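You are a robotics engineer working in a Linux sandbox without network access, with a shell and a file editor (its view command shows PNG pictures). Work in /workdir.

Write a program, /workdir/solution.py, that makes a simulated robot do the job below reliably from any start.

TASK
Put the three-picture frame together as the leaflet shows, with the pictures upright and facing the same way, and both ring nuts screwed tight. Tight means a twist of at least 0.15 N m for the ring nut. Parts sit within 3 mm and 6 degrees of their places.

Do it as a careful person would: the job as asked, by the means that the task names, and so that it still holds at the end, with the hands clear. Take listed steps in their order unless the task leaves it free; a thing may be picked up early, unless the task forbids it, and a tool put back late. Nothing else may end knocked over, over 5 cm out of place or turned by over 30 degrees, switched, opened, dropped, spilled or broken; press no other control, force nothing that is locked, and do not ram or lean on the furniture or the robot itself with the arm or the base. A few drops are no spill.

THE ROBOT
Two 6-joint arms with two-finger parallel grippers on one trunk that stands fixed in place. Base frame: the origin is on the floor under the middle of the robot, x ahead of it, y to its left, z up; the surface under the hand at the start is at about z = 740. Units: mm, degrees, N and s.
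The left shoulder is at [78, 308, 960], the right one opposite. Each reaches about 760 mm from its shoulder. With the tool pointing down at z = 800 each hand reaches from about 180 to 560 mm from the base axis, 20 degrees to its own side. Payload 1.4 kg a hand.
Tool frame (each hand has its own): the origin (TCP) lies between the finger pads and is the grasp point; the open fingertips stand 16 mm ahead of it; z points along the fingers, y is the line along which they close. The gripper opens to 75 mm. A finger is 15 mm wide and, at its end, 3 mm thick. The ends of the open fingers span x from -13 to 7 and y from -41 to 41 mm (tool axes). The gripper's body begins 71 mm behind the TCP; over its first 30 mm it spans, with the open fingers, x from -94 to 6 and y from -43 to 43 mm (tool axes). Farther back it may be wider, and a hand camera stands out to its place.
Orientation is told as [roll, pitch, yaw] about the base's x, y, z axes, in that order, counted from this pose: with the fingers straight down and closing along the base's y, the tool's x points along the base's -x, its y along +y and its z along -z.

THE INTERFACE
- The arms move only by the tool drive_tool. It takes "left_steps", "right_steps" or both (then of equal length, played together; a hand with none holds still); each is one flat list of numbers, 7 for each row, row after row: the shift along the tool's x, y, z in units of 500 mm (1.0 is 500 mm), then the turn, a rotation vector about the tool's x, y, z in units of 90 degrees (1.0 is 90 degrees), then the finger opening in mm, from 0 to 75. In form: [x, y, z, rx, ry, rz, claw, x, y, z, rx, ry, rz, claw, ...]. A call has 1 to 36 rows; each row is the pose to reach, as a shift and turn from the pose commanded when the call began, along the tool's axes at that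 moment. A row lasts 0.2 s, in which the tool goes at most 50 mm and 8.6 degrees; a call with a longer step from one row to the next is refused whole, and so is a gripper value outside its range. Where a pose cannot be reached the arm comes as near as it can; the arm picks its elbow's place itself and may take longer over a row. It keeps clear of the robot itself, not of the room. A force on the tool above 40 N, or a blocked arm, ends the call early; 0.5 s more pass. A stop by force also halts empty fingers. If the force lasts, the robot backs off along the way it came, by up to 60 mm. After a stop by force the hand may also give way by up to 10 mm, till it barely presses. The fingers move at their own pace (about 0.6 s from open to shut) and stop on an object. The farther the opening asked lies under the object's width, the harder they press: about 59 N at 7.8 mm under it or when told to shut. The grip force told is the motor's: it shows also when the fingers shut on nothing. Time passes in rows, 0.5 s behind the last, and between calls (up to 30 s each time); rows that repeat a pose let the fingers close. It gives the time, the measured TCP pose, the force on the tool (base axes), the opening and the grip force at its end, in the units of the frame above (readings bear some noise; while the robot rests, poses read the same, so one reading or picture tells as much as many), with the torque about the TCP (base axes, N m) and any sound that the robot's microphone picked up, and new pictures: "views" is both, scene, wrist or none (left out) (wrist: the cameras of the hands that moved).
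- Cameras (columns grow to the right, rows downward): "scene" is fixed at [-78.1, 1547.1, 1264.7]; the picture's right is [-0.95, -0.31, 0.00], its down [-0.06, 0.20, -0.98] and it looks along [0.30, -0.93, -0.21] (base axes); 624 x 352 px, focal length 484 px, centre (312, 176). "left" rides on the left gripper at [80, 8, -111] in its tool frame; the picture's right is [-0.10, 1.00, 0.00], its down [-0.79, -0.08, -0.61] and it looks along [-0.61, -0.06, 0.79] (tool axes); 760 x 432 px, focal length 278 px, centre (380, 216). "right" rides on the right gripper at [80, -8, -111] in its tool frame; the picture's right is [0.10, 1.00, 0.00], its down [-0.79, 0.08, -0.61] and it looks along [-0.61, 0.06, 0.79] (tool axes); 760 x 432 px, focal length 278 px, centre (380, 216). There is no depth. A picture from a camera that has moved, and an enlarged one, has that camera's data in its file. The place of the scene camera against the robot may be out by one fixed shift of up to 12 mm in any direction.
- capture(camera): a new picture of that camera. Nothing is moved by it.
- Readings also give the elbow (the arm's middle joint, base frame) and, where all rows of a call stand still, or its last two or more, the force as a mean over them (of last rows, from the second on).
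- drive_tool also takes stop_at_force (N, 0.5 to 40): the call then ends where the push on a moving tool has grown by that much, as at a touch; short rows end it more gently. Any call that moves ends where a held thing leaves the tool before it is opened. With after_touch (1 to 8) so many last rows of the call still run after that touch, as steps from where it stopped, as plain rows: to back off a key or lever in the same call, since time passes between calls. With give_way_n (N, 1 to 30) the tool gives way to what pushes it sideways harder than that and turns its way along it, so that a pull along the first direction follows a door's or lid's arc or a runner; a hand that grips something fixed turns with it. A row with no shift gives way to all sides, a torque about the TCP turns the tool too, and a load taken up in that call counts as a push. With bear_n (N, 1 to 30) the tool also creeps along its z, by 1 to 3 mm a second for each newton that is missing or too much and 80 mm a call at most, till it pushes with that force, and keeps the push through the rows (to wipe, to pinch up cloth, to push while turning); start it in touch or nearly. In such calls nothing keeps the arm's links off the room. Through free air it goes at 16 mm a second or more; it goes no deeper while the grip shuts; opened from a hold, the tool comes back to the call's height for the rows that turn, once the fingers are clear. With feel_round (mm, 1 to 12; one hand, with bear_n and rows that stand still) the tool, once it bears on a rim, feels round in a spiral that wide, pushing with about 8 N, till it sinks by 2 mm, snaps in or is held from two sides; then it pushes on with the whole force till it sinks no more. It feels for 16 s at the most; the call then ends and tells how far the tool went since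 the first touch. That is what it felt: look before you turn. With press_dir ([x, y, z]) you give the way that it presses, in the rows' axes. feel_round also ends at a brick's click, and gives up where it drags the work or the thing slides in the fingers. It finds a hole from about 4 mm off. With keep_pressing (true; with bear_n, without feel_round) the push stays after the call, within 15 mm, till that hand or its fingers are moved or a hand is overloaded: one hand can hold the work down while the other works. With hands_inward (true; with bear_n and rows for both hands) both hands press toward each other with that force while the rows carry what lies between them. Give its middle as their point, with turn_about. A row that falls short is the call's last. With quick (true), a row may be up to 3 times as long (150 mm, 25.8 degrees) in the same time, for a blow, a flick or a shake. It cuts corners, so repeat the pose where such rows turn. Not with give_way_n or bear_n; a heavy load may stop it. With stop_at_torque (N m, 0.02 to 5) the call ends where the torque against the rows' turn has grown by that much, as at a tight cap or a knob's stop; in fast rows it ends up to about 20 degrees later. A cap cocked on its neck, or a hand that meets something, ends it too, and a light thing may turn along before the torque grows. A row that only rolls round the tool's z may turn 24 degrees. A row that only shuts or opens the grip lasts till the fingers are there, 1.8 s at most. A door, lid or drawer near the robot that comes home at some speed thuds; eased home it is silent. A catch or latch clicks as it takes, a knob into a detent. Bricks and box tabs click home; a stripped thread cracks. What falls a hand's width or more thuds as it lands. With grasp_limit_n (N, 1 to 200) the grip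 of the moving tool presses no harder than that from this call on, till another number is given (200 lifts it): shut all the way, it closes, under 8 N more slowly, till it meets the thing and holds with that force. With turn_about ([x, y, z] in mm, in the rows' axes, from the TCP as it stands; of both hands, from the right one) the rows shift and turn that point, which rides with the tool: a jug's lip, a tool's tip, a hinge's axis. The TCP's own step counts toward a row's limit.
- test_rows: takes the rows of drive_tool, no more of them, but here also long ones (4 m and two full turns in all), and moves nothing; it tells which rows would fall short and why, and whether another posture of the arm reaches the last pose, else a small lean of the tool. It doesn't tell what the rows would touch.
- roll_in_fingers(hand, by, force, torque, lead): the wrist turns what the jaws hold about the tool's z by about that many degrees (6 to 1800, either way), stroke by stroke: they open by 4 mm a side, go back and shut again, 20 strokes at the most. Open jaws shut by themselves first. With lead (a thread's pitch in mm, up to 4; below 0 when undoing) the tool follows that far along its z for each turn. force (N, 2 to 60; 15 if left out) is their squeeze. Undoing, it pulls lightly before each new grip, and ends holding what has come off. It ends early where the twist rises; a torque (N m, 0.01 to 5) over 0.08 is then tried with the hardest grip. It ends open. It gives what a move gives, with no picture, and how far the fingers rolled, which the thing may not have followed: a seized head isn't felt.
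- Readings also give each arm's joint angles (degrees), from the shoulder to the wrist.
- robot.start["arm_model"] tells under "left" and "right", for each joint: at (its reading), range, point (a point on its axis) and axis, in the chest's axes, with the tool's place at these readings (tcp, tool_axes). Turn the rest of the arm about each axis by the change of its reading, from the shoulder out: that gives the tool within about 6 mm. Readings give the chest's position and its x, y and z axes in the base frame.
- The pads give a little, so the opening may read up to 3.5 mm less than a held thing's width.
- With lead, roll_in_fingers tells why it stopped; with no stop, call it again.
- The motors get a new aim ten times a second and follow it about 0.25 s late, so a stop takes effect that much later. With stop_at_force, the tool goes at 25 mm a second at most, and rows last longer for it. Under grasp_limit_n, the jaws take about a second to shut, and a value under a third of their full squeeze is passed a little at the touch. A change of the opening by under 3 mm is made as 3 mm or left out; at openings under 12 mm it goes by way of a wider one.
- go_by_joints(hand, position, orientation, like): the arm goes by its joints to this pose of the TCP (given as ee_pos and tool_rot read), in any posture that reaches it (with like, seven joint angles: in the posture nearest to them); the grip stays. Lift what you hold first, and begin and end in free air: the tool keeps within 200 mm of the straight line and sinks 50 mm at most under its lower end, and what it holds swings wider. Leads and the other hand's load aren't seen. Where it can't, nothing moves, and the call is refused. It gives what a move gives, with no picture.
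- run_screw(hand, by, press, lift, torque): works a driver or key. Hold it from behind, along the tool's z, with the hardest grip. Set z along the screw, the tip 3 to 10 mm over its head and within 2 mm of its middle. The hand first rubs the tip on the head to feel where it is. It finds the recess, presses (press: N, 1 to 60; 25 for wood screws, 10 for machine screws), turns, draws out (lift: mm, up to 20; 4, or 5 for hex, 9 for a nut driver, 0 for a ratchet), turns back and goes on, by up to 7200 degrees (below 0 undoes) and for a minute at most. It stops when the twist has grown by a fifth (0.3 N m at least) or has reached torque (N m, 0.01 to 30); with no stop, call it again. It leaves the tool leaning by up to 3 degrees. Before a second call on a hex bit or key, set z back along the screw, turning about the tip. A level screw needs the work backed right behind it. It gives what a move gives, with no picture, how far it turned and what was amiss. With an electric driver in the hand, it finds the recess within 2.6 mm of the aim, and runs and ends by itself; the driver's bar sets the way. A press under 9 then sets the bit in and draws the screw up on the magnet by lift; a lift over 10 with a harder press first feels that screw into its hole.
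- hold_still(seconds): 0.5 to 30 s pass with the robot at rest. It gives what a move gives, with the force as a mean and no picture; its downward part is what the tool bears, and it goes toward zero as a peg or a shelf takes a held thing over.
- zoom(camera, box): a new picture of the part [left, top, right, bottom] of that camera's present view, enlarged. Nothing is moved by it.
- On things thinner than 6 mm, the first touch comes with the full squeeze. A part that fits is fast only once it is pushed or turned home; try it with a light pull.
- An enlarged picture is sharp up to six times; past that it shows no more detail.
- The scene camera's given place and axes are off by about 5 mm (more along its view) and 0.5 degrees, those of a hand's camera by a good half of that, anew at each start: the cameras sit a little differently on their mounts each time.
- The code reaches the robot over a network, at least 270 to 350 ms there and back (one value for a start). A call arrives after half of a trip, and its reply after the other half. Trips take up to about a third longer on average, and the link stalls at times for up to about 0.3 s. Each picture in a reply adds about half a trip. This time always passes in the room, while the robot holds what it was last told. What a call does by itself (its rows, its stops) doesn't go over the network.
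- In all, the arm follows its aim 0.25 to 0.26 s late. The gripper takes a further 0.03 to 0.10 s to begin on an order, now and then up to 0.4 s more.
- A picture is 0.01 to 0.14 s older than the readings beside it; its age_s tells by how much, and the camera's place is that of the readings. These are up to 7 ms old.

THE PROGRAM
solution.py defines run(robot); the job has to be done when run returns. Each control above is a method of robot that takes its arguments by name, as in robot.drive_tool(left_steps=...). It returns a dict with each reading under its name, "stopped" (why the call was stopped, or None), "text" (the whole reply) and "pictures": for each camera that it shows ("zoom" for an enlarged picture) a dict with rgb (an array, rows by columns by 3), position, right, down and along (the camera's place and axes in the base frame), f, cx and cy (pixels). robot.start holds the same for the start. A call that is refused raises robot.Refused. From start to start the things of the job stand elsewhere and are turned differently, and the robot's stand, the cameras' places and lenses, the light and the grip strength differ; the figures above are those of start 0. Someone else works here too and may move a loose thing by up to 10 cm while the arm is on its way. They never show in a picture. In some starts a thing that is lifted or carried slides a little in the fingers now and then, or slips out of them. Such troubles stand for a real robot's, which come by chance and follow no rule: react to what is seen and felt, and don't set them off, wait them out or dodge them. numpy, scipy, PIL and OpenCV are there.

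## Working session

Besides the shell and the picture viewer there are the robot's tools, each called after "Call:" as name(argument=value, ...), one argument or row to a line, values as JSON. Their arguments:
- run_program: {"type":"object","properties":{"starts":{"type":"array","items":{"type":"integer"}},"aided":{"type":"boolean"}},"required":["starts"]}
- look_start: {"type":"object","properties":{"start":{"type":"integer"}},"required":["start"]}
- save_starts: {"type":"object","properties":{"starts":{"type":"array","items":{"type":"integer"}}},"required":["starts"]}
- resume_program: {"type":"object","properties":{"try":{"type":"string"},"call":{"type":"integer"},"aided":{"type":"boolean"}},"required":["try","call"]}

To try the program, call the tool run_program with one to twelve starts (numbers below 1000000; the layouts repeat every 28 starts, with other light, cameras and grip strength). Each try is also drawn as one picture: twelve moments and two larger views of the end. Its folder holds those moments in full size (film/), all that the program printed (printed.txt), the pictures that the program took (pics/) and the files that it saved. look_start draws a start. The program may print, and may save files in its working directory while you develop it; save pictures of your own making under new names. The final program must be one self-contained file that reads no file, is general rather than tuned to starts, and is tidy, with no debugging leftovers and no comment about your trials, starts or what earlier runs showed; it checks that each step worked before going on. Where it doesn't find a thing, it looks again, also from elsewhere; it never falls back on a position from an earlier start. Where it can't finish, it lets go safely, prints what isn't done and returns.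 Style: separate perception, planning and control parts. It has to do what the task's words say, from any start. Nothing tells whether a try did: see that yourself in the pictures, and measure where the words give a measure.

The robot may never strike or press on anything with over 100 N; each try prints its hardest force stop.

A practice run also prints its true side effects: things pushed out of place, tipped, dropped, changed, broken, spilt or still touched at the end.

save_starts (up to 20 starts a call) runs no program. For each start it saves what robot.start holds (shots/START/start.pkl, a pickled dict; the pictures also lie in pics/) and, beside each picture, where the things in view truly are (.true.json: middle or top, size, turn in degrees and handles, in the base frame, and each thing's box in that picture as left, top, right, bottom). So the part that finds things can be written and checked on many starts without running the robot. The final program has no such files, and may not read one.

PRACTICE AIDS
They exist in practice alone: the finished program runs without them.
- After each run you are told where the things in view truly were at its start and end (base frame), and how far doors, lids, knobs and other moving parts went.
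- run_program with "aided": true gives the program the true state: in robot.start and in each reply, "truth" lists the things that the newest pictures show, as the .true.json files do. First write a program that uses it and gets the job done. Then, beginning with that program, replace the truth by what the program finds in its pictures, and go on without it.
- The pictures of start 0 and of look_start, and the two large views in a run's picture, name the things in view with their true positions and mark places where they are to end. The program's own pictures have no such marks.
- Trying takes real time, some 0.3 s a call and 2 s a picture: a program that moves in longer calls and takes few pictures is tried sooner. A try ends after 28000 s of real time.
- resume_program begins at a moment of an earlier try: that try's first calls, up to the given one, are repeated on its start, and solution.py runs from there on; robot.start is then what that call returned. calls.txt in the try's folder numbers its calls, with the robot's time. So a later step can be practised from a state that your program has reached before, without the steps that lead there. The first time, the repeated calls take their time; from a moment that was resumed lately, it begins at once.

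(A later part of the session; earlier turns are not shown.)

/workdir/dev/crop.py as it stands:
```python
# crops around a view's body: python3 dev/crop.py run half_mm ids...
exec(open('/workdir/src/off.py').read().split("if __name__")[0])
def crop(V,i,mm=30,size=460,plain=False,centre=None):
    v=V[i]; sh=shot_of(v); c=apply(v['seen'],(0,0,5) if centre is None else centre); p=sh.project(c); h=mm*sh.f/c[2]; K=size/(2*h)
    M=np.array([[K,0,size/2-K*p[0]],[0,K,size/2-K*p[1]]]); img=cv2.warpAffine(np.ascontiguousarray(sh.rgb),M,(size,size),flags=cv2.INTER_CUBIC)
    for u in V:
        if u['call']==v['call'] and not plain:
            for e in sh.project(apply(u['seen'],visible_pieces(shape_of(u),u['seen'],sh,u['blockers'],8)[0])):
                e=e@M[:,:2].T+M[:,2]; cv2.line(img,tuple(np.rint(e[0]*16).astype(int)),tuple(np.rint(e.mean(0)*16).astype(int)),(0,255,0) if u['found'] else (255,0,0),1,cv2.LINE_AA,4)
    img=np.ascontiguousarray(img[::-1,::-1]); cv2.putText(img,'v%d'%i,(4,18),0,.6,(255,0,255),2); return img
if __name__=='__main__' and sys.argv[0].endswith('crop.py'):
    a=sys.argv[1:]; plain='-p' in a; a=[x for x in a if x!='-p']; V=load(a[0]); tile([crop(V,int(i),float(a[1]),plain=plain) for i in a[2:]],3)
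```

```bash
cd /workdir && W=220 ./nt 065_start226 | grep -n 'D v3[0-9] \|D v119\|D v37[0-9]\|D v414\|D v45[0-9]\|D v489\|TROUBLE\|^R ' | head -60; cat src/p40_spot.py
```

```text
14:D v30 r picture score 0.24 LOST sup [0.45 0.29 0.27] 17 at 409,-386 tilt 0 dz 5 true 109
15:D v32 r head rail score 0.82  sup [0.87 0.87 0.87] 34 at 437,-398 tilt 3 dz 7 true 41
16:D v33 r picture score 0.61  sup [0.88 0.86 0.85] 32 at 499,-485 tilt 0 dz -1 true 6
17:D v34 r picture score 0.58  sup [0.76 0.75 0.72] 34 at 403,-497 tilt 1 dz -4 true 3
18:D v35 r picture score 0.25  sup [0.66 0.66 0.44] 32 at 298,-503 tilt 0 dz 0 true 8
19:D v36 r tray score 0.66  sup [0.91] 31 at 450,-460 tilt 0 dz 0 true 48
20:D v119 r picture score 0.26  sup [0.55 0.48 0.43] 30 at 298,-503 tilt 2 dz -4 true 8
21:R foot rail [-1.89 -2.07 -0.07] yaw -1 tilt 0/0  
22:R leaflet [4.68 -5.53 -1.04] yaw -0 tilt 2/0  
23:R post [0.69 0.24 -0.07] yaw -2 tilt 0/0  
24:R ring nut [1.04 -1.17 -0.62] yaw -1 tilt 105/105  
25:R ring nut [0.10 -0.49 -0.48] yaw 1 tilt 104/105  
26:R post [0.09 -0.44 -0.16] yaw 1 tilt 0/0  
27:R post [0.42 -0.32 0.12] yaw 1 tilt 0/0  
28:R post [0.43 0.53 0.07] yaw 1 tilt 0/0  
29:R tray [-5.58 1.17 -4.27] yaw -1 tilt 0/0  
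30:R head rail [-4.19 -1.84 0.02] yaw -1 tilt 0/0  
31:R picture [-4.05 -2.65 -0.04] yaw -0 tilt 0/0 small fish pic -122
32:R picture [-3.21 -2.07 -0.04] yaw -1 tilt 0/0 small flower p 3
33:R tray [-3.73 -1.68 -5.20] yaw -1 tilt 0/0  
34:R missing ['picture']
147:TROUBLE c329 no picture is to be seen 
156:D v371 r picture score 0.23 LOST sup [0.46 0.30 0.23] 16 at 412,-383 tilt 0 dz 3 true 162
157:D v373 r head rail score 0.88  sup [0.81 0.79 0.78] 36 at 437,-391 tilt 2 dz 6 true 41
158:D v374 r picture score 0.26  sup [0.61 0.59 0.41] 30 at 301,-503 tilt 0 dz 1 true 5
159:D v375 r tray score 0.69  sup [0.95] 35 at 460,-460 tilt 0 dz 1 true 58
160:D v414 r picture score 0.31 LOST sup [0.54 0.49 0.41] 32 at 301,-506 tilt 1 dz 0 true 5
161:TROUBLE c388 no picture is to be seen 
172:D v450 r head rail score 0.84  sup [0.87 0.87 0.86] 37 at 437,-398 tilt 2 dz 6 true 41
173:D v451 r picture score 0.23  sup [0.63 0.60 0.60] 30 at 304,-506 tilt 0 dz -1 true 2
174:D v452 r tray score 0.72  sup [0.62] 46 at 460,-450 tilt 0 dz 1 true 59
176:D v489 r picture score 0.29  sup [0.68 0.42 0.34] 28 at 304,-506 tilt 1 dz -2 true 2
# ======================================================================================================================
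# Perception: spotting things anywhere on the table by their colours
# ======================================================================================================================

@dataclass
class Clue:
    """How a kind of thing is spotted. Points and poses are given from the ground under the thing's middle."""
    kind: Kind
    colour: str             # shows at the points `inner`
    inner: np.ndarray
    against: str            # does not show at the points `outer`
    outer: np.ndarray
    rests: list             # the poses that the thing may have
    least: float            # the score that a place needs
    support: float = 0.65   # the share of the outline that then has to be found there
    pieces: int = 15        # and the number of its pieces that have to show
    view: float = 0.85      # the share of the points that has to be in view
    step: float = 3         # places are tried on a grid of this size, at these yaws, from `nearest` mm ahead on
    yaws: range = range(1)
    nearest: float = 220
    level: float = TABLE + 4
    give: float = 2.5       # how far the level, the tilt and the yaw may be off
    sway: float = 0.4
    spin: float = 3.0
    base: Kind = None       # the rail that the thing lies on, if it is not on the table


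def rail_points(height):
    along = np.linspace(-144, 144, 19)
    around = np.r_[lattice((-34, 34), along[::3], height), lattice((-8, 0, 8), (-170, -160, 160, 170), height)]
    return "walnut", lattice((-10, 10), along, height), "walnut", around


def tray_rim(out):
    return np.r_[lattice((-165 - out, 165 + out), np.linspace(-90, 90, 6), 8),
                 lattice(np.linspace(-140, 140, 8), (-105 - out, 105 + out), 8)]


CLUES = {clue.kind: clue for clue in (
    Clue(FOOT, *rail_points(RAIL_TOP - TABLE), [shift(z=RAIL_TOP - TABLE)], 0.7,
         view=0.7, step=7, yaws=range(-24, 25, 3), level=TABLE, give=0.3, sway=0.1),
    Clue(LEAFLET,
         "pale", np.r_[lattice(-90, np.linspace(-195, 195, 9), 10), lattice(-71, np.linspace(-195, 195, 9), 50)],
         "pale", np.r_[lattice(-110, np.linspace(-195, 195, 9), 0), lattice(-90, (-250, -230, 230, 250), (10, 30))],
         [np.eye(4)], 0.6,
         pieces=13, view=0.6, step=10, yaws=range(-24, 25, 4), nearest=600, level=TABLE, give=1.0, sway=1.0),
    Clue(HEAD, *rail_points(14), [shift(y=y) for y in range(-60, 61, 20)], 0.7,
         support=0.8, step=7, yaws=range(0, 180, 4)),
    Clue(POST, "teal", lattice((-5, 5), (-5, 5), np.linspace(20, 82, 5)), "teal", lattice(0, 0, (-12, -6, 108, 116)),
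         [turn(2, yaw) for yaw in range(0, 180, 45)], 0.75, spin=15),
    Clue(CARD, "art", lattice(0, np.linspace(-16, 16, 5), np.linspace(26, 46, 4)),
         "tinged", np.r_[lattice(0, (-32, 32), (22, 50, 66)), lattice(0, (-15, 0, 15), 66)],
         [turn(2, yaw) for yaw in (-25, 0, 25)], 0.2, view=0.99, spin=10),
    Clue(TRAY, "pale", tray_rim(-12), "pale", tray_rim(15), [np.eye(4)], 0.65,
         view=0.7, step=10, yaws=range(-90, 90, 5), level=TABLE, give=0.5, sway=0.2),
    Clue(NUT, "brass", lattice((-8, -3, 3, 8), (-8, -3, 3, 8), 9), "brass", ring_of(circle(30, 10), 9),
         [turn(2, yaw) @ shift(x=-14) @ LYING for yaw in range(0, 360, 40)]
         + [turn(2, yaw) for yaw in range(0, 180, 45)], 0.25, pieces=32, view=0.75, sway=7, spin=15))}
# For parts that have fallen: a post on its side with its top away from the robot, and a nut on the head rail.
FALLEN = [Clue(POST, "teal", lattice(np.linspace(-36, 36, 7), (-4, 4), 12),
               "teal", np.r_[lattice((-30, 0, 30), (-26, 26), 9), lattice((-60, 60), (-5, 5), 9)],
               LYING_POSTS, 0.7, yaws=range(-90, 90, 10), sway=3, spin=8),
          replace(CLUES[NUT], base=HEAD)]
# For a nut that leans on something, with its ring or with its barrel.
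LEANING = replace(CLUES[NUT], support=0.8, give=4, sway=14, rests=[
    turn(2, yaw) @ shift(z=height) @ turn(1, tilt) @ turn(2, roll) @ shift(z=-12)
    for tilt, height in ((70, 10), (135, 14)) for roll in (0, 60, 120) for yaw in range(0, 360, 60)])
ART_HUES = {"flower": 3.0, "elephant": 42.0, "fish": -123.0}


def chroma(rgb):
    """How red (against green) and how yellow (against blue) colours are, whatever their brightness."""
    return -np.diff(np.log(rgb + 8), axis=-1)


class Overview:
    """A whole picture, with its colours told against the table's own."""
    RANGE = 580

    def __init__(self, shot, camera):
        self.shot, tones = shot, np.dstack([chroma(shot.smooth), np.log(shot.smooth.mean(2) + 8)])
        pixels = shot.project(apply(inv(camera), lattice(np.arange(280, 640, 10), np.arange(-520, 521, 10), TABLE)))
        samples = shot.lookup(tones, pixels[shot.inside(pixels)])
        by_warmth = samples[np.argsort(samples[:, :2].sum(1))]
        wood = np.median(by_warmth[int(0.6 * len(samples)):int(0.85 * len(samples))], 0)
        red, yellow, light = np.moveaxis(tones - wood, -1, 0)
        around = cv2.medianBlur(np.clip(128 + 100 * yellow, 0, 255).astype(np.uint8), 41) / 100 - 1.28
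        self.colours = {
            "walnut": np.maximum((red - 0.04) / 0.1, np.minimum((-light - 0.12) / 0.15, (red + 0.14) / 0.06)),
            "pale": (-red - 0.04) / 0.06,
            "teal": (-red - 0.3) / 0.15,
            "art": np.maximum(red - 0.12, -yellow - 0.42) / 0.15,
            "tinged": np.minimum((red + 0.08) / 0.15, 0.6),
            "brass": (yellow - around - 0.04) / 0.35}

    def open_view(self, blockers):
        """Which pixels show none of the blockers."""
        columns, rows = (np.arange(1.5, size, 4) for size in self.shot.size)
        shut = hidden(2000 * self.shot.rays(lattice(rows, columns)[:, ::-1]), blockers).reshape(len(rows), -1)
        return cv2.resize(np.uint8(~shut), self.shot.rgb.shape[1::-1], interpolation=cv2.INTER_NEAREST)

    def guess(self, clue, camera, blockers, taken, base=None):
        """The likeliest place for a thing, on the table or on a rail, away from the places `taken`; or None."""
        shot = self.shot
        spots = lattice(np.arange(clue.nearest, 900, clue.step), np.arange(-650, 650, clue.step), clue.level)
        if base:
            spots = apply(base.pose, lattice(range(-15, 16, 3), range(-150, 151, 3), base.kind.bounds[0, 1, 2]))
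        spots = spots[np.linalg.norm(spots - camera[:3, 3], axis=1) < self.RANGE + np.ptp(clue.inner[:, 1]) / 2]
        apart = 12 + 0.5 * np.ptp(clue.inner[:, :2], axis=0).max()
        for place in taken:
            spots = spots[np.linalg.norm((spots - place[:3, 3])[:, :2], axis=1) > apart]
        free = self.open_view(blockers)
        colours = [np.float32(np.clip(self.colours[name], 0, 1) * free) for name in (clue.colour, clue.against)]
        best, least = None, clue.least
        for yaw in clue.yaws:
            sums = []
            for points, colour in zip((clue.inner, clue.outer), colours):
                pixels = shot.project(apply(inv(camera), spots)[:, None] + apply(turn(2, yaw), points) @ camera[:3, :3])
                inside = shot.inside(pixels)
                sums.append([(shot.lookup(image, pixels) * inside).mean(1) for image in (colour, free)])
            (inner, seen), (outer, seen_around) = sums
            contrast = inner / np.maximum(seen, 0.1) - outer / np.maximum(seen_around, 0.3)
            scores = contrast * np.sqrt(seen) * (seen + seen_around > 2 * clue.view)
            if len(scores) and scores.max() > least:
                best, least = pose(spots[scores.argmax()]) @ turn(2, yaw), scores.max()
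        SCORE[0] = least
        return best


def art_hue(shot, seen):
    """The hue, in degrees, of what is painted on a picture that stands at the pose `seen` in the camera; None if
    nothing is painted there."""
    face = lattice(-2.5, np.arange(-31, 32), np.arange(20, 67))
    tones = chroma(shot.lookup(shot.smooth, shot.project(apply(seen, face))))
    tones -= np.median(tones[np.argsort(np.linalg.norm(tones, axis=1))[:len(tones) // 3]], 0)
    red, yellow = np.median(tones[np.argsort(-np.linalg.norm(tones, axis=1))[:len(tones) // 5]], 0)
    return np.degrees(np.arctan2(yellow, red)) if np.hypot(red, yellow) > 0.3 else None
```

```bash
cd /workdir && cat dev/full.py; python3 dev/full.py runs/065_start226 35 119 374 414 451 489
```

```text
# whole views: python3 dev/full.py [-p] run ids...
exec(open('/workdir/dev/crop.py').read().split("if __name__")[0] if False else open('/workdir/src/off.py').read().split("if __name__")[0])
a=sys.argv[1:]; plain='-p' in a; a=[x for x in a if x!='-p']; V=load(a[0]); out=[]
for i in map(int,a[1:]):
    v=V[i]; sh=shot_of(v); img=np.ascontiguousarray(sh.rgb).copy()
    for u in V:
        if u['call']==v['call'] and not plain:
            for e in sh.project(apply(u['seen'],visible_pieces(shape_of(u),u['seen'],sh,u['blockers'],8)[0])):
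                cv2.line(img,tuple(np.rint(e[0]*16).astype(int)),tuple(np.rint(e.mean(0)*16).astype(int)),(0,255,0) if u['found'] else (255,0,0),1,cv2.LINE_AA,4)
    img=np.ascontiguousarray(img[::-1,::-1]); cv2.putText(img,'v%d'%i,(4,18),0,.6,(255,0,255),2); out.append(img)
tile(out,2)
```

View /workdir/view/a.png

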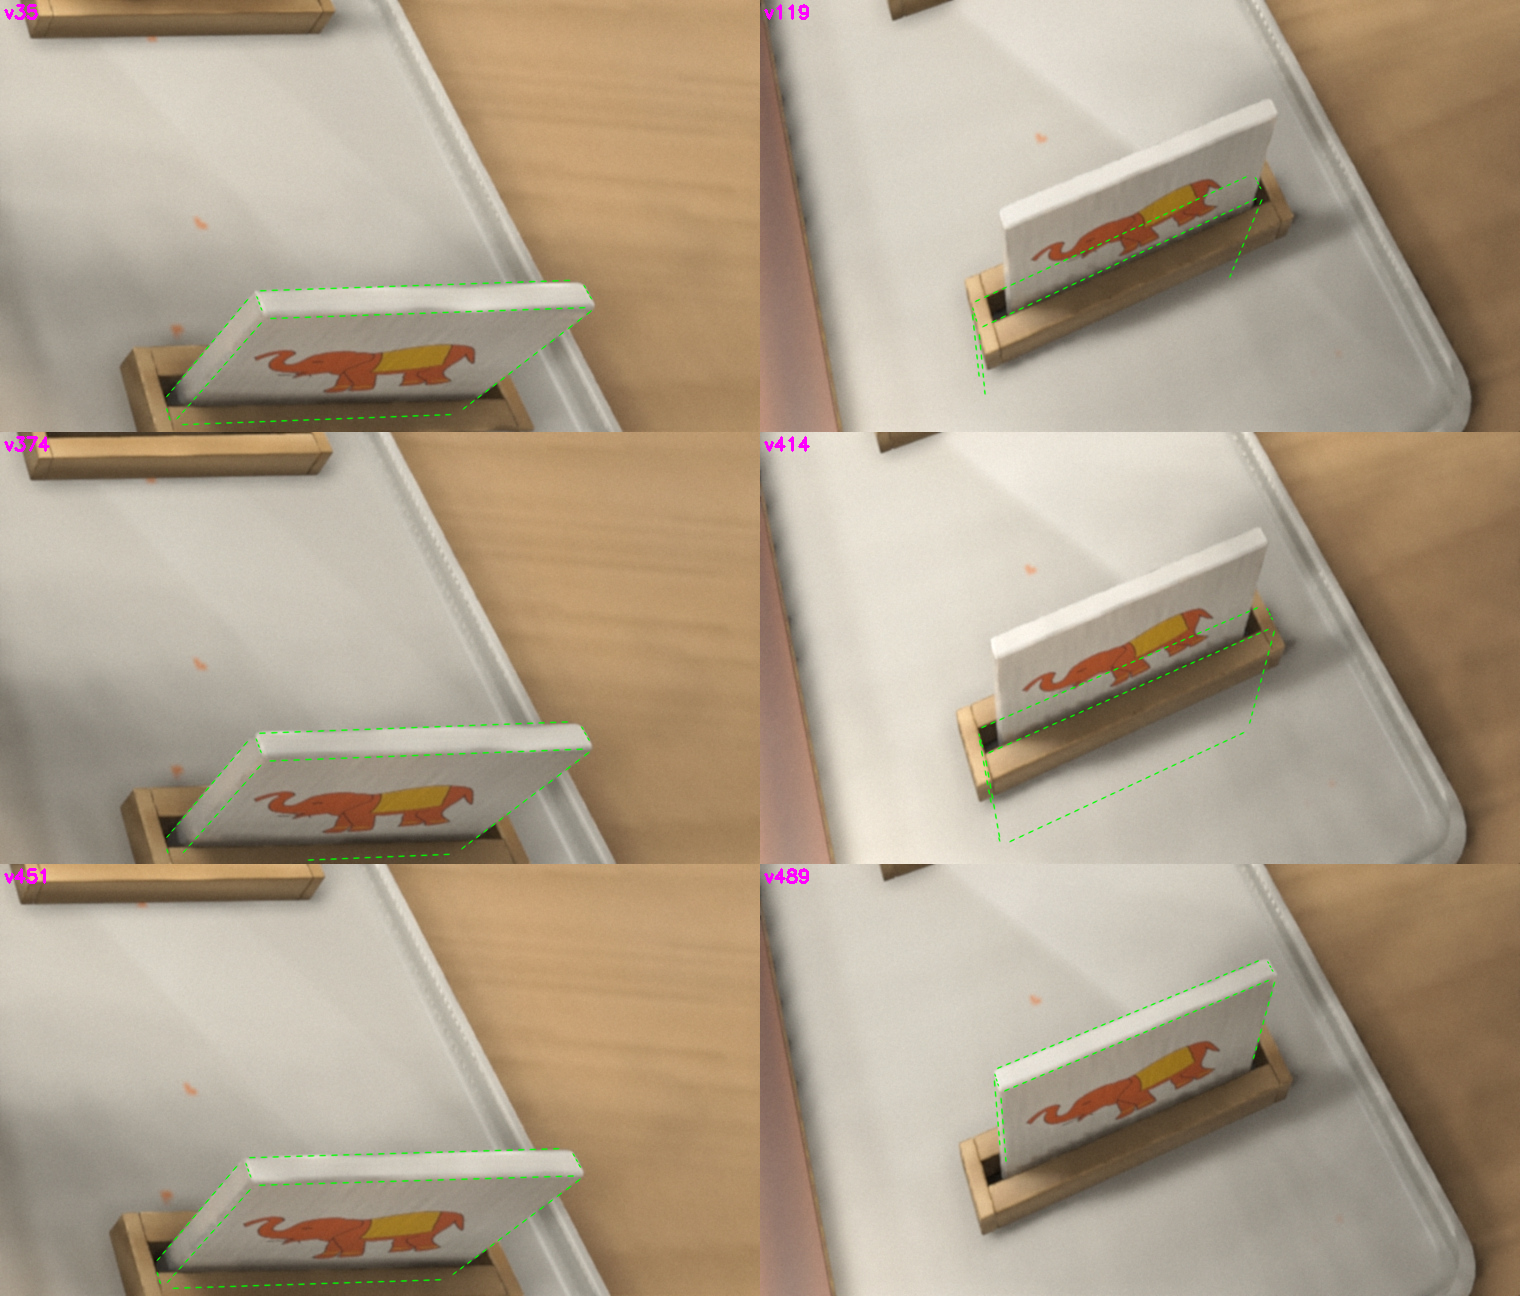

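```bash
cd /workdir && cat src/p20_fit.py src/p50_map.py
```

```text
# ======================================================================================================================
# Perception: fitting the outlines of known shapes to pictures
# ======================================================================================================================

# The way in which the colour changes on leaving a thing across its edge. ANY has no fixed way; NONE is not used.
NONE, ANY, DARK, TEAL, BRASS, GOLD, PALE = range(-1, 6)
TINTS = np.array([[0, 0, 0], [0.4, 0.4, 0.2], [0.7, -0.28, -0.28], [-0.25, -0.25, 0.8], [-0.5, -0.5, 0.3],
                  [-0.15, -0.3, -0.55]], np.float32)
OPPONENT = np.array([[1 / 3, 0.8, 0.4], [1 / 3, -0.8, 0.4], [1 / 3, 0.0, -0.8]], np.float32)


class Shot:
    """One picture, whole or enlarged, with the pixel maths of its camera."""

    def __init__(self, picture):
        self.rgb = np.asarray(picture["rgb"])[..., :3]
        self.f = float(picture["f"])
        self.centre = np.array([picture["cx"], picture["cy"]], float) - 0.5
        self.size = np.array(self.rgb.shape[1::-1], float)
        self.smooth = cv2.GaussianBlur(self.rgb.astype(np.float32), (0, 0), 0.7)
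        self._edge_maps = {}

    def project(self, points):
        return self.f * points[..., :2] / np.maximum(points[..., 2:], 1.0) + self.centre

    def rays(self, pixels):
        pixels = np.asarray(pixels, float)
        return np.concatenate([(pixels - self.centre) / self.f, np.ones(pixels.shape[:-1] + (1,))], -1)

    def inside(self, pixels, margin=0.0):
        return np.all((pixels >= margin) & (pixels <= self.size - 1 - margin), axis=-1)

    def lookup(self, image, pixels):
        u = np.rint(np.clip(pixels, 0, self.size - 1)).astype(int)
        return image[u[..., 1], u[..., 0]]

    def edge_maps(self, tint, blur):
        """For twelve outward directions: how well an edge of this tint is supported within `blur` pixels."""
        if (tint, 0) not in self._edge_maps:
            image = cv2.GaussianBlur(self.smooth, (0, 0), 0.7)
            value = image.mean(2) if tint == ANY else image @ TINTS[tint]
            gx, gy = (cv2.Sobel(value, cv2.CV_32F, i, 1 - i, scale=0.125) for i in (1, 0))
            size = np.hypot(gx, gy) + 1e-6
            contrast = (size / (cv2.blur(image.mean(2), (7, 7)) + 25)) ** 2
            strength = 255 * contrast / (contrast + 0.035 ** 2)
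            maps = []
            for angle in np.arange(12, dtype=np.float32) * np.float32(np.pi / 6):
                agree = (gx * np.cos(angle) + gy * np.sin(angle)) / size
                agree = np.square(agree if tint == ANY else np.maximum(agree, 0))
                maps.append((strength * agree * agree * agree).astype(np.uint8))
            self._edge_maps[tint, 0] = maps
        if (tint, blur) not in self._edge_maps:
            reach, box = np.ones((blur | 1, blur | 1), np.uint8), (int(1.2 * blur) | 1,) * 2
            widened = [cv2.dilate(sharp, reach) for sharp in self._edge_maps[tint, 0]]
            self._edge_maps[tint, blur] = np.array([cv2.blur(cv2.blur(wide, box), box) for wide in widened])
        return self._edge_maps[tint, blur]


class Shape:
    """Straight edges and cylinders that show in a picture, and the boxes that hide what lies behind them.
    No picture tells the shape's pose better than to `mm` and `degrees`."""

    def __init__(self, mm=0.08, degrees=0.08):
        self.edges, self.cylinders, self.boxes = [], [], np.zeros((0, 2, 3))
        self.error = spread([mm] * 3, [degrees] * 3)

    def ridge(self, a, b, face, other, tint, crease=NONE):
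        """A convex edge between two faces; `crease` is its tint where both of them show."""
        self.edges.append((np.array([a, b], float), np.array([face, other], float), tint, crease, False))

    def mark(self, a, b, face, outward, tint):
        """A border within one face, or of a face whose neighbour does not matter."""
        self.edges.append((np.array([a, b], float), np.array([face, outward], float), tint, tint, True))

    def patch(self, corners, face, tint):
        """The border of a patch whose corners run counter-clockwise about the normal of its face."""
        for a, b in zip(corners, np.roll(corners, -1, 0)):
            self.mark(a, b, face, np.cross(b - a, face), tint)

    def loft(self, rings, tint, crease=NONE):
        """A body through counter-clockwise rings of corners, from the lowest ring to the highest."""
        rings = np.asarray(rings, float)
        ahead = np.roll(rings, -1, 1)
        sides = unit(np.cross((ahead - rings)[:-1], np.diff(rings, axis=0)))
        faces = np.concatenate([np.broadcast_to(-EZ, rings[:1].shape), sides, np.broadcast_to(EZ, rings[:1].shape)])
        for level, k in np.ndindex(*rings.shape[:2]):
            self.ridge(rings[level, k], ahead[level, k], faces[level, k], faces[level + 1, k], tint, crease)
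            if level < len(sides) and np.cross(sides[level, k - 1], sides[level, k])[2] > 0:
                self.ridge(rings[level, k], rings[level + 1, k], sides[level, k - 1], sides[level, k], tint, crease)

    def cylinder(self, a, b, radius, tint):
        self.cylinders.append((np.array([a, b], float), radius, tint))

    def solid(self, low, high):
        self.boxes = np.concatenate([self.boxes, [[low, high]]])

    @cached_property
    def _edge_table(self):
        return [np.array(column) for column in zip(*self.edges)]

    def outline(self, eye):
        """The edges seen from this point: their ends, ordered so that the outside lies to the left, and their tints."""
        ends, faces, tints, creases, flat = self._edge_table
        facing = np.einsum("nfi,ni->nf", faces, unit(eye - ends.mean(1)))
        both = ~flat & (facing.min(1) > 0.02)
        tints = np.where(both, creases, tints)
        keep = np.where(flat, facing[:, 0] > 0.1, facing.max(1) > 0.02) & (tints != NONE)
        ends, out, tints = ends[keep], np.where((flat | both)[:, None], faces[:, 1], faces.sum(1))[keep], tints[keep]
        if self.cylinders:
            axes, radii, kinds = (np.array(column) for column in zip(*self.cylinders))
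            along, toward = unit(axes[:, 1] - axes[:, 0]), eye - axes[:, 0]
            toward = toward - along * (along * toward).sum(1, keepdims=True)
            near = np.minimum(radii / np.linalg.norm(toward, axis=1), 0.99)[:, None]
            across = np.sqrt(1 - near ** 2) * np.cross(along, unit(toward))
            for sign in (-1, 1):
                aside = radii[:, None] * (near * unit(toward) + sign * across)
                ends, out, tints = np.r_[ends, axes + aside[:, None]], np.r_[out, aside], np.r_[tints, kinds]
        ordered = (np.cross(ends[:, 1] - ends[:, 0], ends[:, 0] - eye) * out).sum(1) > 0
        return np.where(ordered[:, None, None], ends, ends[:, ::-1]), tints


def hidden(points, blockers):
    """Which points, given in the camera, lie behind one of the blockers: (pose in the camera, boxes, growth)."""
    result = np.zeros(len(points), bool)
    for seen, boxes, grow in blockers:
        back = inv(seen)
        eye, ray = back[:3, 3], back[:3, :3] @ points.T
        ray = np.where(np.abs(ray) < 1e-6, 1e-6, ray)[:, None]
        a, b = (boxes[:, 0] - grow - eye).T[..., None] / ray, (boxes[:, 1] + grow - eye).T[..., None] / ray
        enter, leave = np.minimum(a, b).max(0), np.maximum(a, b).min(0)
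        result |= ((enter < leave) & (enter < 1) & (enter > 0)).any(0)
    return result


def visible_pieces(shape, seen, shot, blockers, length=None):
    """Cuts the outline of a shape, at the pose `seen` in the camera, into pieces of about `length` pixels."""
    length = length or 14 * (shot.f / 278) ** 0.5
    ends, tints = shape.outline(inv(seen)[:3, 3])
    rays = unit(apply(seen, ends))
    span = shot.f * np.linalg.norm(np.cross(rays[:, 0], rays[:, 1]), axis=1)
    counts = np.where(span > 3, np.minimum(span // length + 1, 200), 0).astype(int)
    edge = np.repeat(np.arange(len(ends)), counts)
    index = np.arange(len(edge)) - np.repeat(np.cumsum(counts) - counts, counts)
    trim = np.minimum(0.2, (1.5 + shot.f / 600) / span[edge])[:, None]
    along = trim + (1 - 2 * trim) * (index[:, None] + (0, 1)) / counts[edge, None]
    pieces = ends[edge, :1] + along[..., None] * (ends[edge, 1:] - ends[edge, :1])
    points = apply(seen, pieces.reshape(-1, 3))
    good = (points[:, 2] > 20) & shot.inside(shot.project(points), 3)
    good[good] = ~hidden(points[good], [(seen, shape.boxes, -0.4)] + blockers)
    good = good.reshape(-1, 2).all(1)
    return pieces[good], tints[edge[good]]


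def outward(ends):
    return unit(ends[..., 1, :] - ends[..., 0, :]) @ np.array([[0.0, -1.0], [1.0, 0.0]])


def pixel_jacobian(shot, seen, points, normals):
    """Pixels that each point moves along its normal for a unit nudge of the shape."""
    c = apply(seen, points)
    pull = shot.f / c[:, 2:] * np.c_[normals, -(normals * c[:, :2]).sum(1) / c[:, 2]] @ seen[:3, :3]
    return np.c_[pull, np.radians(np.cross(points, pull))]


def edge_candidates(shot, ends, tints, reach, count=4):
    """The strongest edges across each piece: their outward distances from it in pixels and their strengths."""
    along = np.linspace(0, 1, 10)[None, :, None, None]
    across = np.arange(-reach - 2, reach + 2.01, 0.5)
    grid = (ends[:, None, None, 0] * (1 - along) + ends[:, None, None, 1] * along
            + across[:, None] * outward(ends)[:, None, None])
    flat = grid.reshape(-1, len(across), 2).astype(np.float32)
    strip = cv2.remap(shot.smooth, flat[..., 0], flat[..., 1], cv2.INTER_CUBIC, borderMode=cv2.BORDER_REPLICATE)
    profile = strip.reshape(len(ends), 10, -1, 3).mean(1)
    profile = cv2.GaussianBlur(profile, (0, 1), sigmaX=1.0 if shot.f < 500 else 2.0, borderType=cv2.BORDER_REPLICATE)
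    change = profile[:, 2:] - profile[:, :-2]
    slope = np.where(tints[:, None] == ANY, np.linalg.norm(change @ OPPONENT, axis=2),
                     np.einsum("nwc,nc->nw", change, TINTS[tints]))
    left, mid, right = slope[:, :-2], slope[:, 1:-1], slope[:, 2:]
    size = np.where((mid > left) & (mid >= right) & (mid > 0), mid / (profile[:, 2:-2].mean(2) + 25), 0)
    where = across[2:-2] + 0.25 * (left - right) / np.minimum(left - 2 * mid + right, -1e-6)
    best = np.argsort(-size, axis=1)[:, :count]
    size = np.take_along_axis(size, best, 1)
    return np.where(size > 0, np.take_along_axis(where, best, 1), 0), size ** 2 / (size ** 2 + 0.022 ** 2)


class Fit:
    """A shape's pose in the camera, the information (inverse covariance) that the picture gave about it,
    the share of its outline that was found, and the number of pieces in that outline."""

    def __init__(self, seen, information=np.zeros((6, 6)), support=0.0, pieces=0):
        self.seen, self.information, self.support, self.pieces = seen, information, support, pieces
        self.agrees = self.found = False


def refine(shape, seen, shot, blockers, doubt, prior, slack=(1.6, 0.8, 0.5)):
    """Pulls the outline onto the edges nearby. `doubt` is the covariance of the pose `prior`; `slack` tells
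    how far off, in mm, edges are looked for in each round."""
    stiffness = np.linalg.inv(doubt)
    fit = Fit(seen)
    for give in slack:
        pieces, tints = visible_pieces(shape, seen, shot, blockers)
        if len(pieces) < 3:
            return Fit(seen)
        ends = shot.project(apply(seen, pieces))
        per_mm = shot.f / apply(seen, pieces.mean(1))[:, 2]
        where, strength = edge_candidates(shot, ends, tints, int(np.clip(2.5 * give * np.median(per_mm), 3, 40)))
        J = pixel_jacobian(shot, seen, pieces.mean(1), outward(ends))
        noise = 1.5 * np.hypot(0.35, 0.08 * per_mm)
        home, step = offset(seen, prior), np.zeros(6)
        for part in np.linspace(0, 1, 10):
            sigma = (np.maximum(give * per_mm, noise) ** (1 - part) * noise ** part)[:, None]
            weight = strength * np.exp(-0.5 * ((where - (J @ step)[:, None]) / sigma) ** 2)
            weight /= weight.sum(1, keepdims=True) + 0.15
            scaled = weight * (1.5 / sigma) ** 2
            information = J.T @ (scaled.sum(1)[:, None] * J)
            step = np.linalg.solve(information + stiffness, J.T @ (scaled * where).sum(1) + stiffness @ home)
        seen = seen @ nudge(step)
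        fit = Fit(seen, information, float(weight.sum(1).mean() / 0.87), len(J))
    return fit


def search(shape, seen, shot, blockers, doubt, blurs, tries=600):
    """Random search, within the covariance `doubt`, for the pose whose outline lies best on edges."""
    rng = np.random.default_rng(0)
    stiffness = np.linalg.inv(doubt)
    steps = rng.multivariate_normal(np.zeros(6), doubt, 4 * tries)
    best = seen
    for blur in blurs:
        pieces, tints = visible_pieces(shape, best, shot, blockers, 10)
        if len(pieces) < 4:
            break
        keep = np.unique(np.linspace(0, len(pieces) - 1, 130).astype(int))
        pieces, tints = pieces[keep], tints[keep]
        ends = shot.project(apply(seen @ nudge(steps), pieces.reshape(-1, 3))).reshape(len(steps), -1, 2, 2)
        normals, middle = outward(ends), ends.mean(2)
        direction = np.rint(np.arctan2(normals[..., 1], normals[..., 0]) * 6 / np.pi).astype(int) % 12
        u = np.rint(np.clip(middle, 0, shot.size - 1)).astype(int)
        hits = np.zeros(direction.shape)
        for tint in np.unique(tints):
            k = tints == tint
            hits[:, k] = shot.edge_maps(tint, blur)[direction[:, k], u[:, k, 1], u[:, k, 0]] / 255
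        unlikely = np.einsum("ni,ij,nj->n", steps, stiffness, steps)
        score = np.where(shot.inside(middle), hits, 0.25).mean(1) - 0.004 * unlikely
        elite = steps[np.argsort(-score)[:30]]
        scatter = rng.multivariate_normal(np.zeros(6), 0.5 * np.cov(elite.T) + 1e-3 * doubt, tries)
        parents = elite[(30 * rng.random(tries) ** 2).astype(int)]
        steps = np.r_[elite, parents + scatter * rng.choice([0.3, 1.0], (tries, 1))]
        best = seen @ nudge(elite[0])
    return best


def fit_shape(shape, expected, shot, blockers, doubt):
    """The best fit near the expected pose; a search comes first where the outline may lie far from it."""
    pieces, _ = visible_pieces(shape, expected, shot, blockers)
    if len(pieces) < 4:
        return Fit(expected)
    J = pixel_jacobian(shot, expected, pieces.mean(1), outward(shot.project(apply(expected, pieces))))
    pixels = np.sqrt(np.einsum("ni,ij,nj->n", J, doubt, J).mean())
    loose = pixels * apply(expected, pieces.mean(1))[:, 2].mean() / shot.f > 0.6
    fit = refine(shape, expected, shot, blockers, doubt, expected, (1.6, 0.8, 0.5) if loose else (0.8, 0.5))
    if loose or fit.support < 0.7:
        blurs = (25, 15, 15, 9, 9, 5, 5, 3) if pixels > 20 else (15, 9, 9, 5, 5, 3) if pixels > 6 else (9, 5, 5, 3)
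        rough = search(shape, expected, shot, blockers, 1.5 * doubt, blurs)
        other = refine(shape, rough, shot, blockers, doubt, expected)
        if other.support > fit.support + 0.02 and other.pieces > 0.5 * fit.pieces:
            return other
    return fit


# ======================================================================================================================
# Perception: one Kalman filter over the errors of both arms and the poses of all things
# ======================================================================================================================

class Hand:
    """Where a tool truly is: its arm's readings, put right by what has been learned of that arm.

    The errors are a nudge of each joint's seat, the joints' sag under the arm's weight, their backlash, a nudge of
    the tool that holds only near the present posture, and a nudge of the camera on its mount.
    """
    SEATS, SAG, BACKLASH, DRIFT, MOUNT = slice(0, 36), slice(36, 42), slice(42, 48), slice(48, 54), slice(54, 60)
    USUAL_TORQUES = np.array([0, 9, 5.5, 0.4, 0, 0])
    DRIFT_DOUBT = spread([0.8] * 3, [0.2] * 3)
    DOUBT = block_diag(spread(9, 3, 4, 0.6, 0.6, 0.8), spread(0.5, 0.4, 0.5, 0.3, 1.0, 0.2),
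                       spread(0.5, 0.4, 1.0, 0.2, 0.8, 0.25), spread(0.5, 0.4, 2.4, 0.1, 2.0, 0.1),
                       spread(1.3, 0.4, 0.5, 1.4, 0.25, 0.1), spread(1.3, 1.8, 4.0, 0.25, 0.1, 1.7),
                       spread(0.01, 0.04, 0.4, 0.4, 0.5, 0.01), spread(0.04, 0.03, 0.03, 0.02, 0.04, 0.03),
                       DRIFT_DOUBT, spread([2.6] * 3, [0.25] * 3))

    def __init__(self, side):
        self.side, self.block = side, None
        self.errors = np.zeros(len(self.DOUBT))
        self.errors[self.BACKLASH] = 0.13, 0.03, 0.0, 0.0, 0.06, 0.03
        self.reading, self.play, self.opening = None, np.zeros(6), WIDEST

    @property
    def joints(self):
        return self.reading + self.errors[self.BACKLASH] * self.play

    def links(self, q):
        sag = self.errors[self.SAG] * (weight_torques(self.side, q) - self.USUAL_TORQUES)
        return links(self.side, q + sag, pose(JOINT_PLACES) @ nudge(self.errors[self.SEATS].reshape(6, 6)))

    def tool_at(self, q):
        return self.links(q)[..., 6, :, :] @ nudge(self.errors[self.DRIFT])

    def joints_for(self, T, loosely=False):
        """The joint angles that truly put the tool at T; NaN where it cannot be reached, unless `loosely`."""
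        q = joints_for(self.side, T, loosely=True)
        for last in (False, False, True):
            q = joints_for(self.side, tool_at(self.side, q) @ inv(self.tool_at(q)) @ T, loosely or not last)
        return q

    @property
    def pose(self):
        return self.tool_at(self.joints)

    @property
    def mount(self):
        return camera_mount(self.side) @ nudge(self.errors[self.MOUNT])

    @property
    def camera(self):
        return self.pose @ self.mount

    def jacobian(self, size):
        poses, J = self.links(self.joints), joint_jacobian(self.side, self.joints)
        seats = [adjoint(inv(poses[6]) @ joint @ inv(rotation))
                 for joint, rotation in zip(poses, joint_turns(self.side, self.joints))]
        load = weight_torques(self.side, self.joints) - self.USUAL_TORQUES
        H = np.zeros((6, size))
        H[:, self.block] = np.hstack(seats + [J * load, J * self.play, np.eye(6), np.zeros((6, 6))])
        return H

    def camera_jacobian(self, size):
        H = adjoint(inv(self.mount)) @ self.jacobian(size)
        H[:, self.block][:, self.MOUNT] = np.eye(6)
        return H

    def correct(self, step):
        self.errors += step


class Thing:
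    """A thing of some kind, at a place on its carrier: a hand, another thing, or None for the table."""

    def __init__(self, kind, place, carrier=None):
        self.kind, self.place, self.carrier, self.block, self.hue = kind, place, carrier, None, None

    @property
    def pose(self):
        return self.place if self.carrier is None else self.carrier.pose @ self.place

    def jacobian(self, size):
        H = np.zeros((6, size)) if self.carrier is None else adjoint(inv(self.place)) @ self.carrier.jacobian(size)
        H[:, self.block] = np.eye(6)
        return H

    def correct(self, step):
        self.place = self.place @ nudge(step)


class Map:
    """The two hands, the things, and the joint covariance of all that is unknown about them."""

    def __init__(self):
        self.P, self.things = np.zeros((0, 0)), []
        self.hands = {side: Hand(side) for side in SENSE}
        for hand in self.hands.values():
            self._enter(hand, Hand.DOUBT)

    def _enter(self, body, doubt):
        body.block = slice(len(self.P), len(self.P) + len(doubt))
        self.P = block_diag(self.P, doubt)

    def add(self, kind, place, doubt, carrier=None):
        thing = Thing(kind, place, carrier)
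        self._enter(thing, doubt)
        self.things.append(thing)
        return thing

    def remove(self, thing):
        """Takes a thing off the map, with all that rides on it."""
        for rider in [rider for rider in self.things if rider.carrier is thing]:
            self.remove(rider)
        self.things.remove(thing)
        self.P = np.delete(np.delete(self.P, thing.block, 0), thing.block, 1)
        for other in self.things:
            if other.block.start > thing.block.start:
                other.block = slice(other.block.start - 6, other.block.stop - 6)

    def put(self, thing, place, doubt, carrier=None):
        """Forgets what was known of a thing's place and starts from this one."""
        thing.place, thing.carrier = place, carrier
        self.P[thing.block], self.P[:, thing.block] = 0, 0
        self.P[thing.block, thing.block] = doubt

    def hand_over(self, thing, carrier):
        """Lets a thing ride on another carrier from now on, where it is."""
        place, H = (thing.pose, thing.jacobian(len(self.P))) if carrier is None else self.relative(thing, carrier)[:2]
        self.P[thing.block] = H @ self.P
        self.P[:, thing.block] = self.P @ H.T
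        thing.place, thing.carrier = place, carrier

    def loosen(self, thing, doubt):
        self.P[thing.block, thing.block] += doubt

    def moved(self, hand, degrees):
        """The error that was local to a hand's posture fades as the arm leaves that posture."""
        keep = np.exp(-degrees / 30)
        drift = slice(hand.block.start + Hand.DRIFT.start, hand.block.start + Hand.DRIFT.stop)
        hand.errors[Hand.DRIFT] *= keep
        self.P[drift] *= keep
        self.P[:, drift] *= keep
        self.P[drift, drift] += (1 - keep ** 2) * Hand.DRIFT_DOUBT

    def jolted(self, hand):
        """A hand that bears on something lies a little elsewhere than its joints tell."""
        self.P[hand.block, hand.block][Hand.DRIFT, Hand.DRIFT] += Hand.DRIFT_DOUBT

    def distrust(self, hand):
        """Leaves room to unlearn what false fits may have taught about an arm."""
        self.P[hand.block, hand.block][Hand.SEATS, Hand.SEATS] += 0.03 * Hand.DOUBT[Hand.SEATS, Hand.SEATS]

    def _correct(self, step):
        for body in [*self.hands.values(), *self.things]:
            body.correct(step[body.block])

    def _update(self, H, gain, pull):
        """A Kalman step in information form: `pull` is the measurement times its information `gain`.
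        Returns the matrix that turned the pull into the correction."""
        lever = self.P @ H.T @ np.linalg.inv(np.eye(len(H)) + gain @ H @ self.P @ H.T)
        self.P = self.P - lever @ gain @ H @ self.P
        self.P = (self.P + self.P.T) / 2
        self._correct(lever @ pull)
        return lever

    def relative(self, body, base):
        """A body's pose on another body, the rows that tie its nudge to the state, and its covariance."""
        place = inv(base.pose) @ body.pose
        H = body.jacobian(len(self.P)) - adjoint(inv(place)) @ base.jacobian(len(self.P))
        return place, H, H @ self.P @ H.T

    def expect(self, body, hand):
        """The same for a body's pose in a hand's camera."""
        seen = inv(hand.camera) @ body.pose
        H = body.jacobian(len(self.P)) - adjoint(inv(seen)) @ hand.camera_jacobian(len(self.P))
        return seen, H, H @ self.P @ H.T + 1e-6 * np.eye(6)

    def saw(self, body, hand, fit, error):
        """Takes in a fit that was made with the present expectation as its prior, and whose shape has this error.

        From afar the size of a thing tells little of its distance. Like pictures err alike, so a fit counts for
        little where the map knows better already. A second step makes up for the curvature of a large correction.
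        """
        seen, H, doubt = self.expect(body, hand)
        ray = inv(seen)[:3, 3]
        if np.linalg.norm(ray) > 280:
            depth_error = 2.5 * (np.linalg.norm(ray) - 280) / body.kind.size
            error = error + np.pad(np.outer(unit(ray), unit(ray)), (0, 3)) * depth_error ** 2
        temper = np.linalg.inv(10 * np.eye(6) + fit.information @ error)
        news = np.linalg.matrix_power(temper @ fit.information @ doubt, 2)
        temper = (np.eye(6) - np.linalg.inv(np.eye(6) + news)) @ temper
        gain = temper @ fit.information
        pull = temper @ (fit.information + np.linalg.inv(doubt)) @ offset(seen, fit.seen)
        lever = self._update(H, gain, pull)
        self._correct(lever @ gain @ offset(inv(hand.camera) @ body.pose, seen @ nudge(H @ lever @ pull)))

    def glimpsed(self, thing, hand, place, mm, degrees):
        """Takes in that a thing shows in the direction, and with the yaw, that it would have at this place."""
        seen, H, _ = self.expect(thing, hand)
        ray, up = unit(inv(seen)[:3, 3]), thing.pose[2, :3]
        gain = block_diag((np.eye(3) - np.outer(ray, ray)) / mm ** 2, np.outer(up, up) / degrees ** 2)
        self._update(H, gain, gain @ offset(thing.pose, place))

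    def memory(self):
        errors = [hand.errors.copy() for hand in self.hands.values()]
        return self.P.copy(), errors, [thing.place for thing in self.things]

    def recall(self, memory):
        """Takes back all that was learned since the memory was made."""
        self.P = memory[0].copy()
        for hand, errors in zip(self.hands.values(), memory[1]):
            hand.errors = errors.copy()
        for thing, place in zip(self.things, memory[2]):
            thing.place = place

    def rests(self, thing, point, height, sigma, base=None):
        """Takes in that a point of a thing is at this height, over the floor or over another thing's origin."""
        place, H = (thing.pose, thing.jacobian(len(self.P))) if base is None else self.relative(thing, base)[:2]
        row = np.r_[place[2, :3], np.radians(np.cross(point, place[2, :3]))][None] @ H
        self._update(row, np.eye(1) / sigma ** 2, np.array([height - apply(place, point)[2]]) / sigma ** 2)

    def blockers(self, hand, but=None):
        """What may hide something from a hand's camera."""
        back = inv(hand.camera)
        found = [(back @ other.pose, gripper_boxes(other.opening), 0.7 if other is hand else 4.0)
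                 for other in self.hands.values() if other is not but]
        return found + [(back @ thing.pose, thing.kind.screen, 0.5) for thing in self.things if thing is not but]
```

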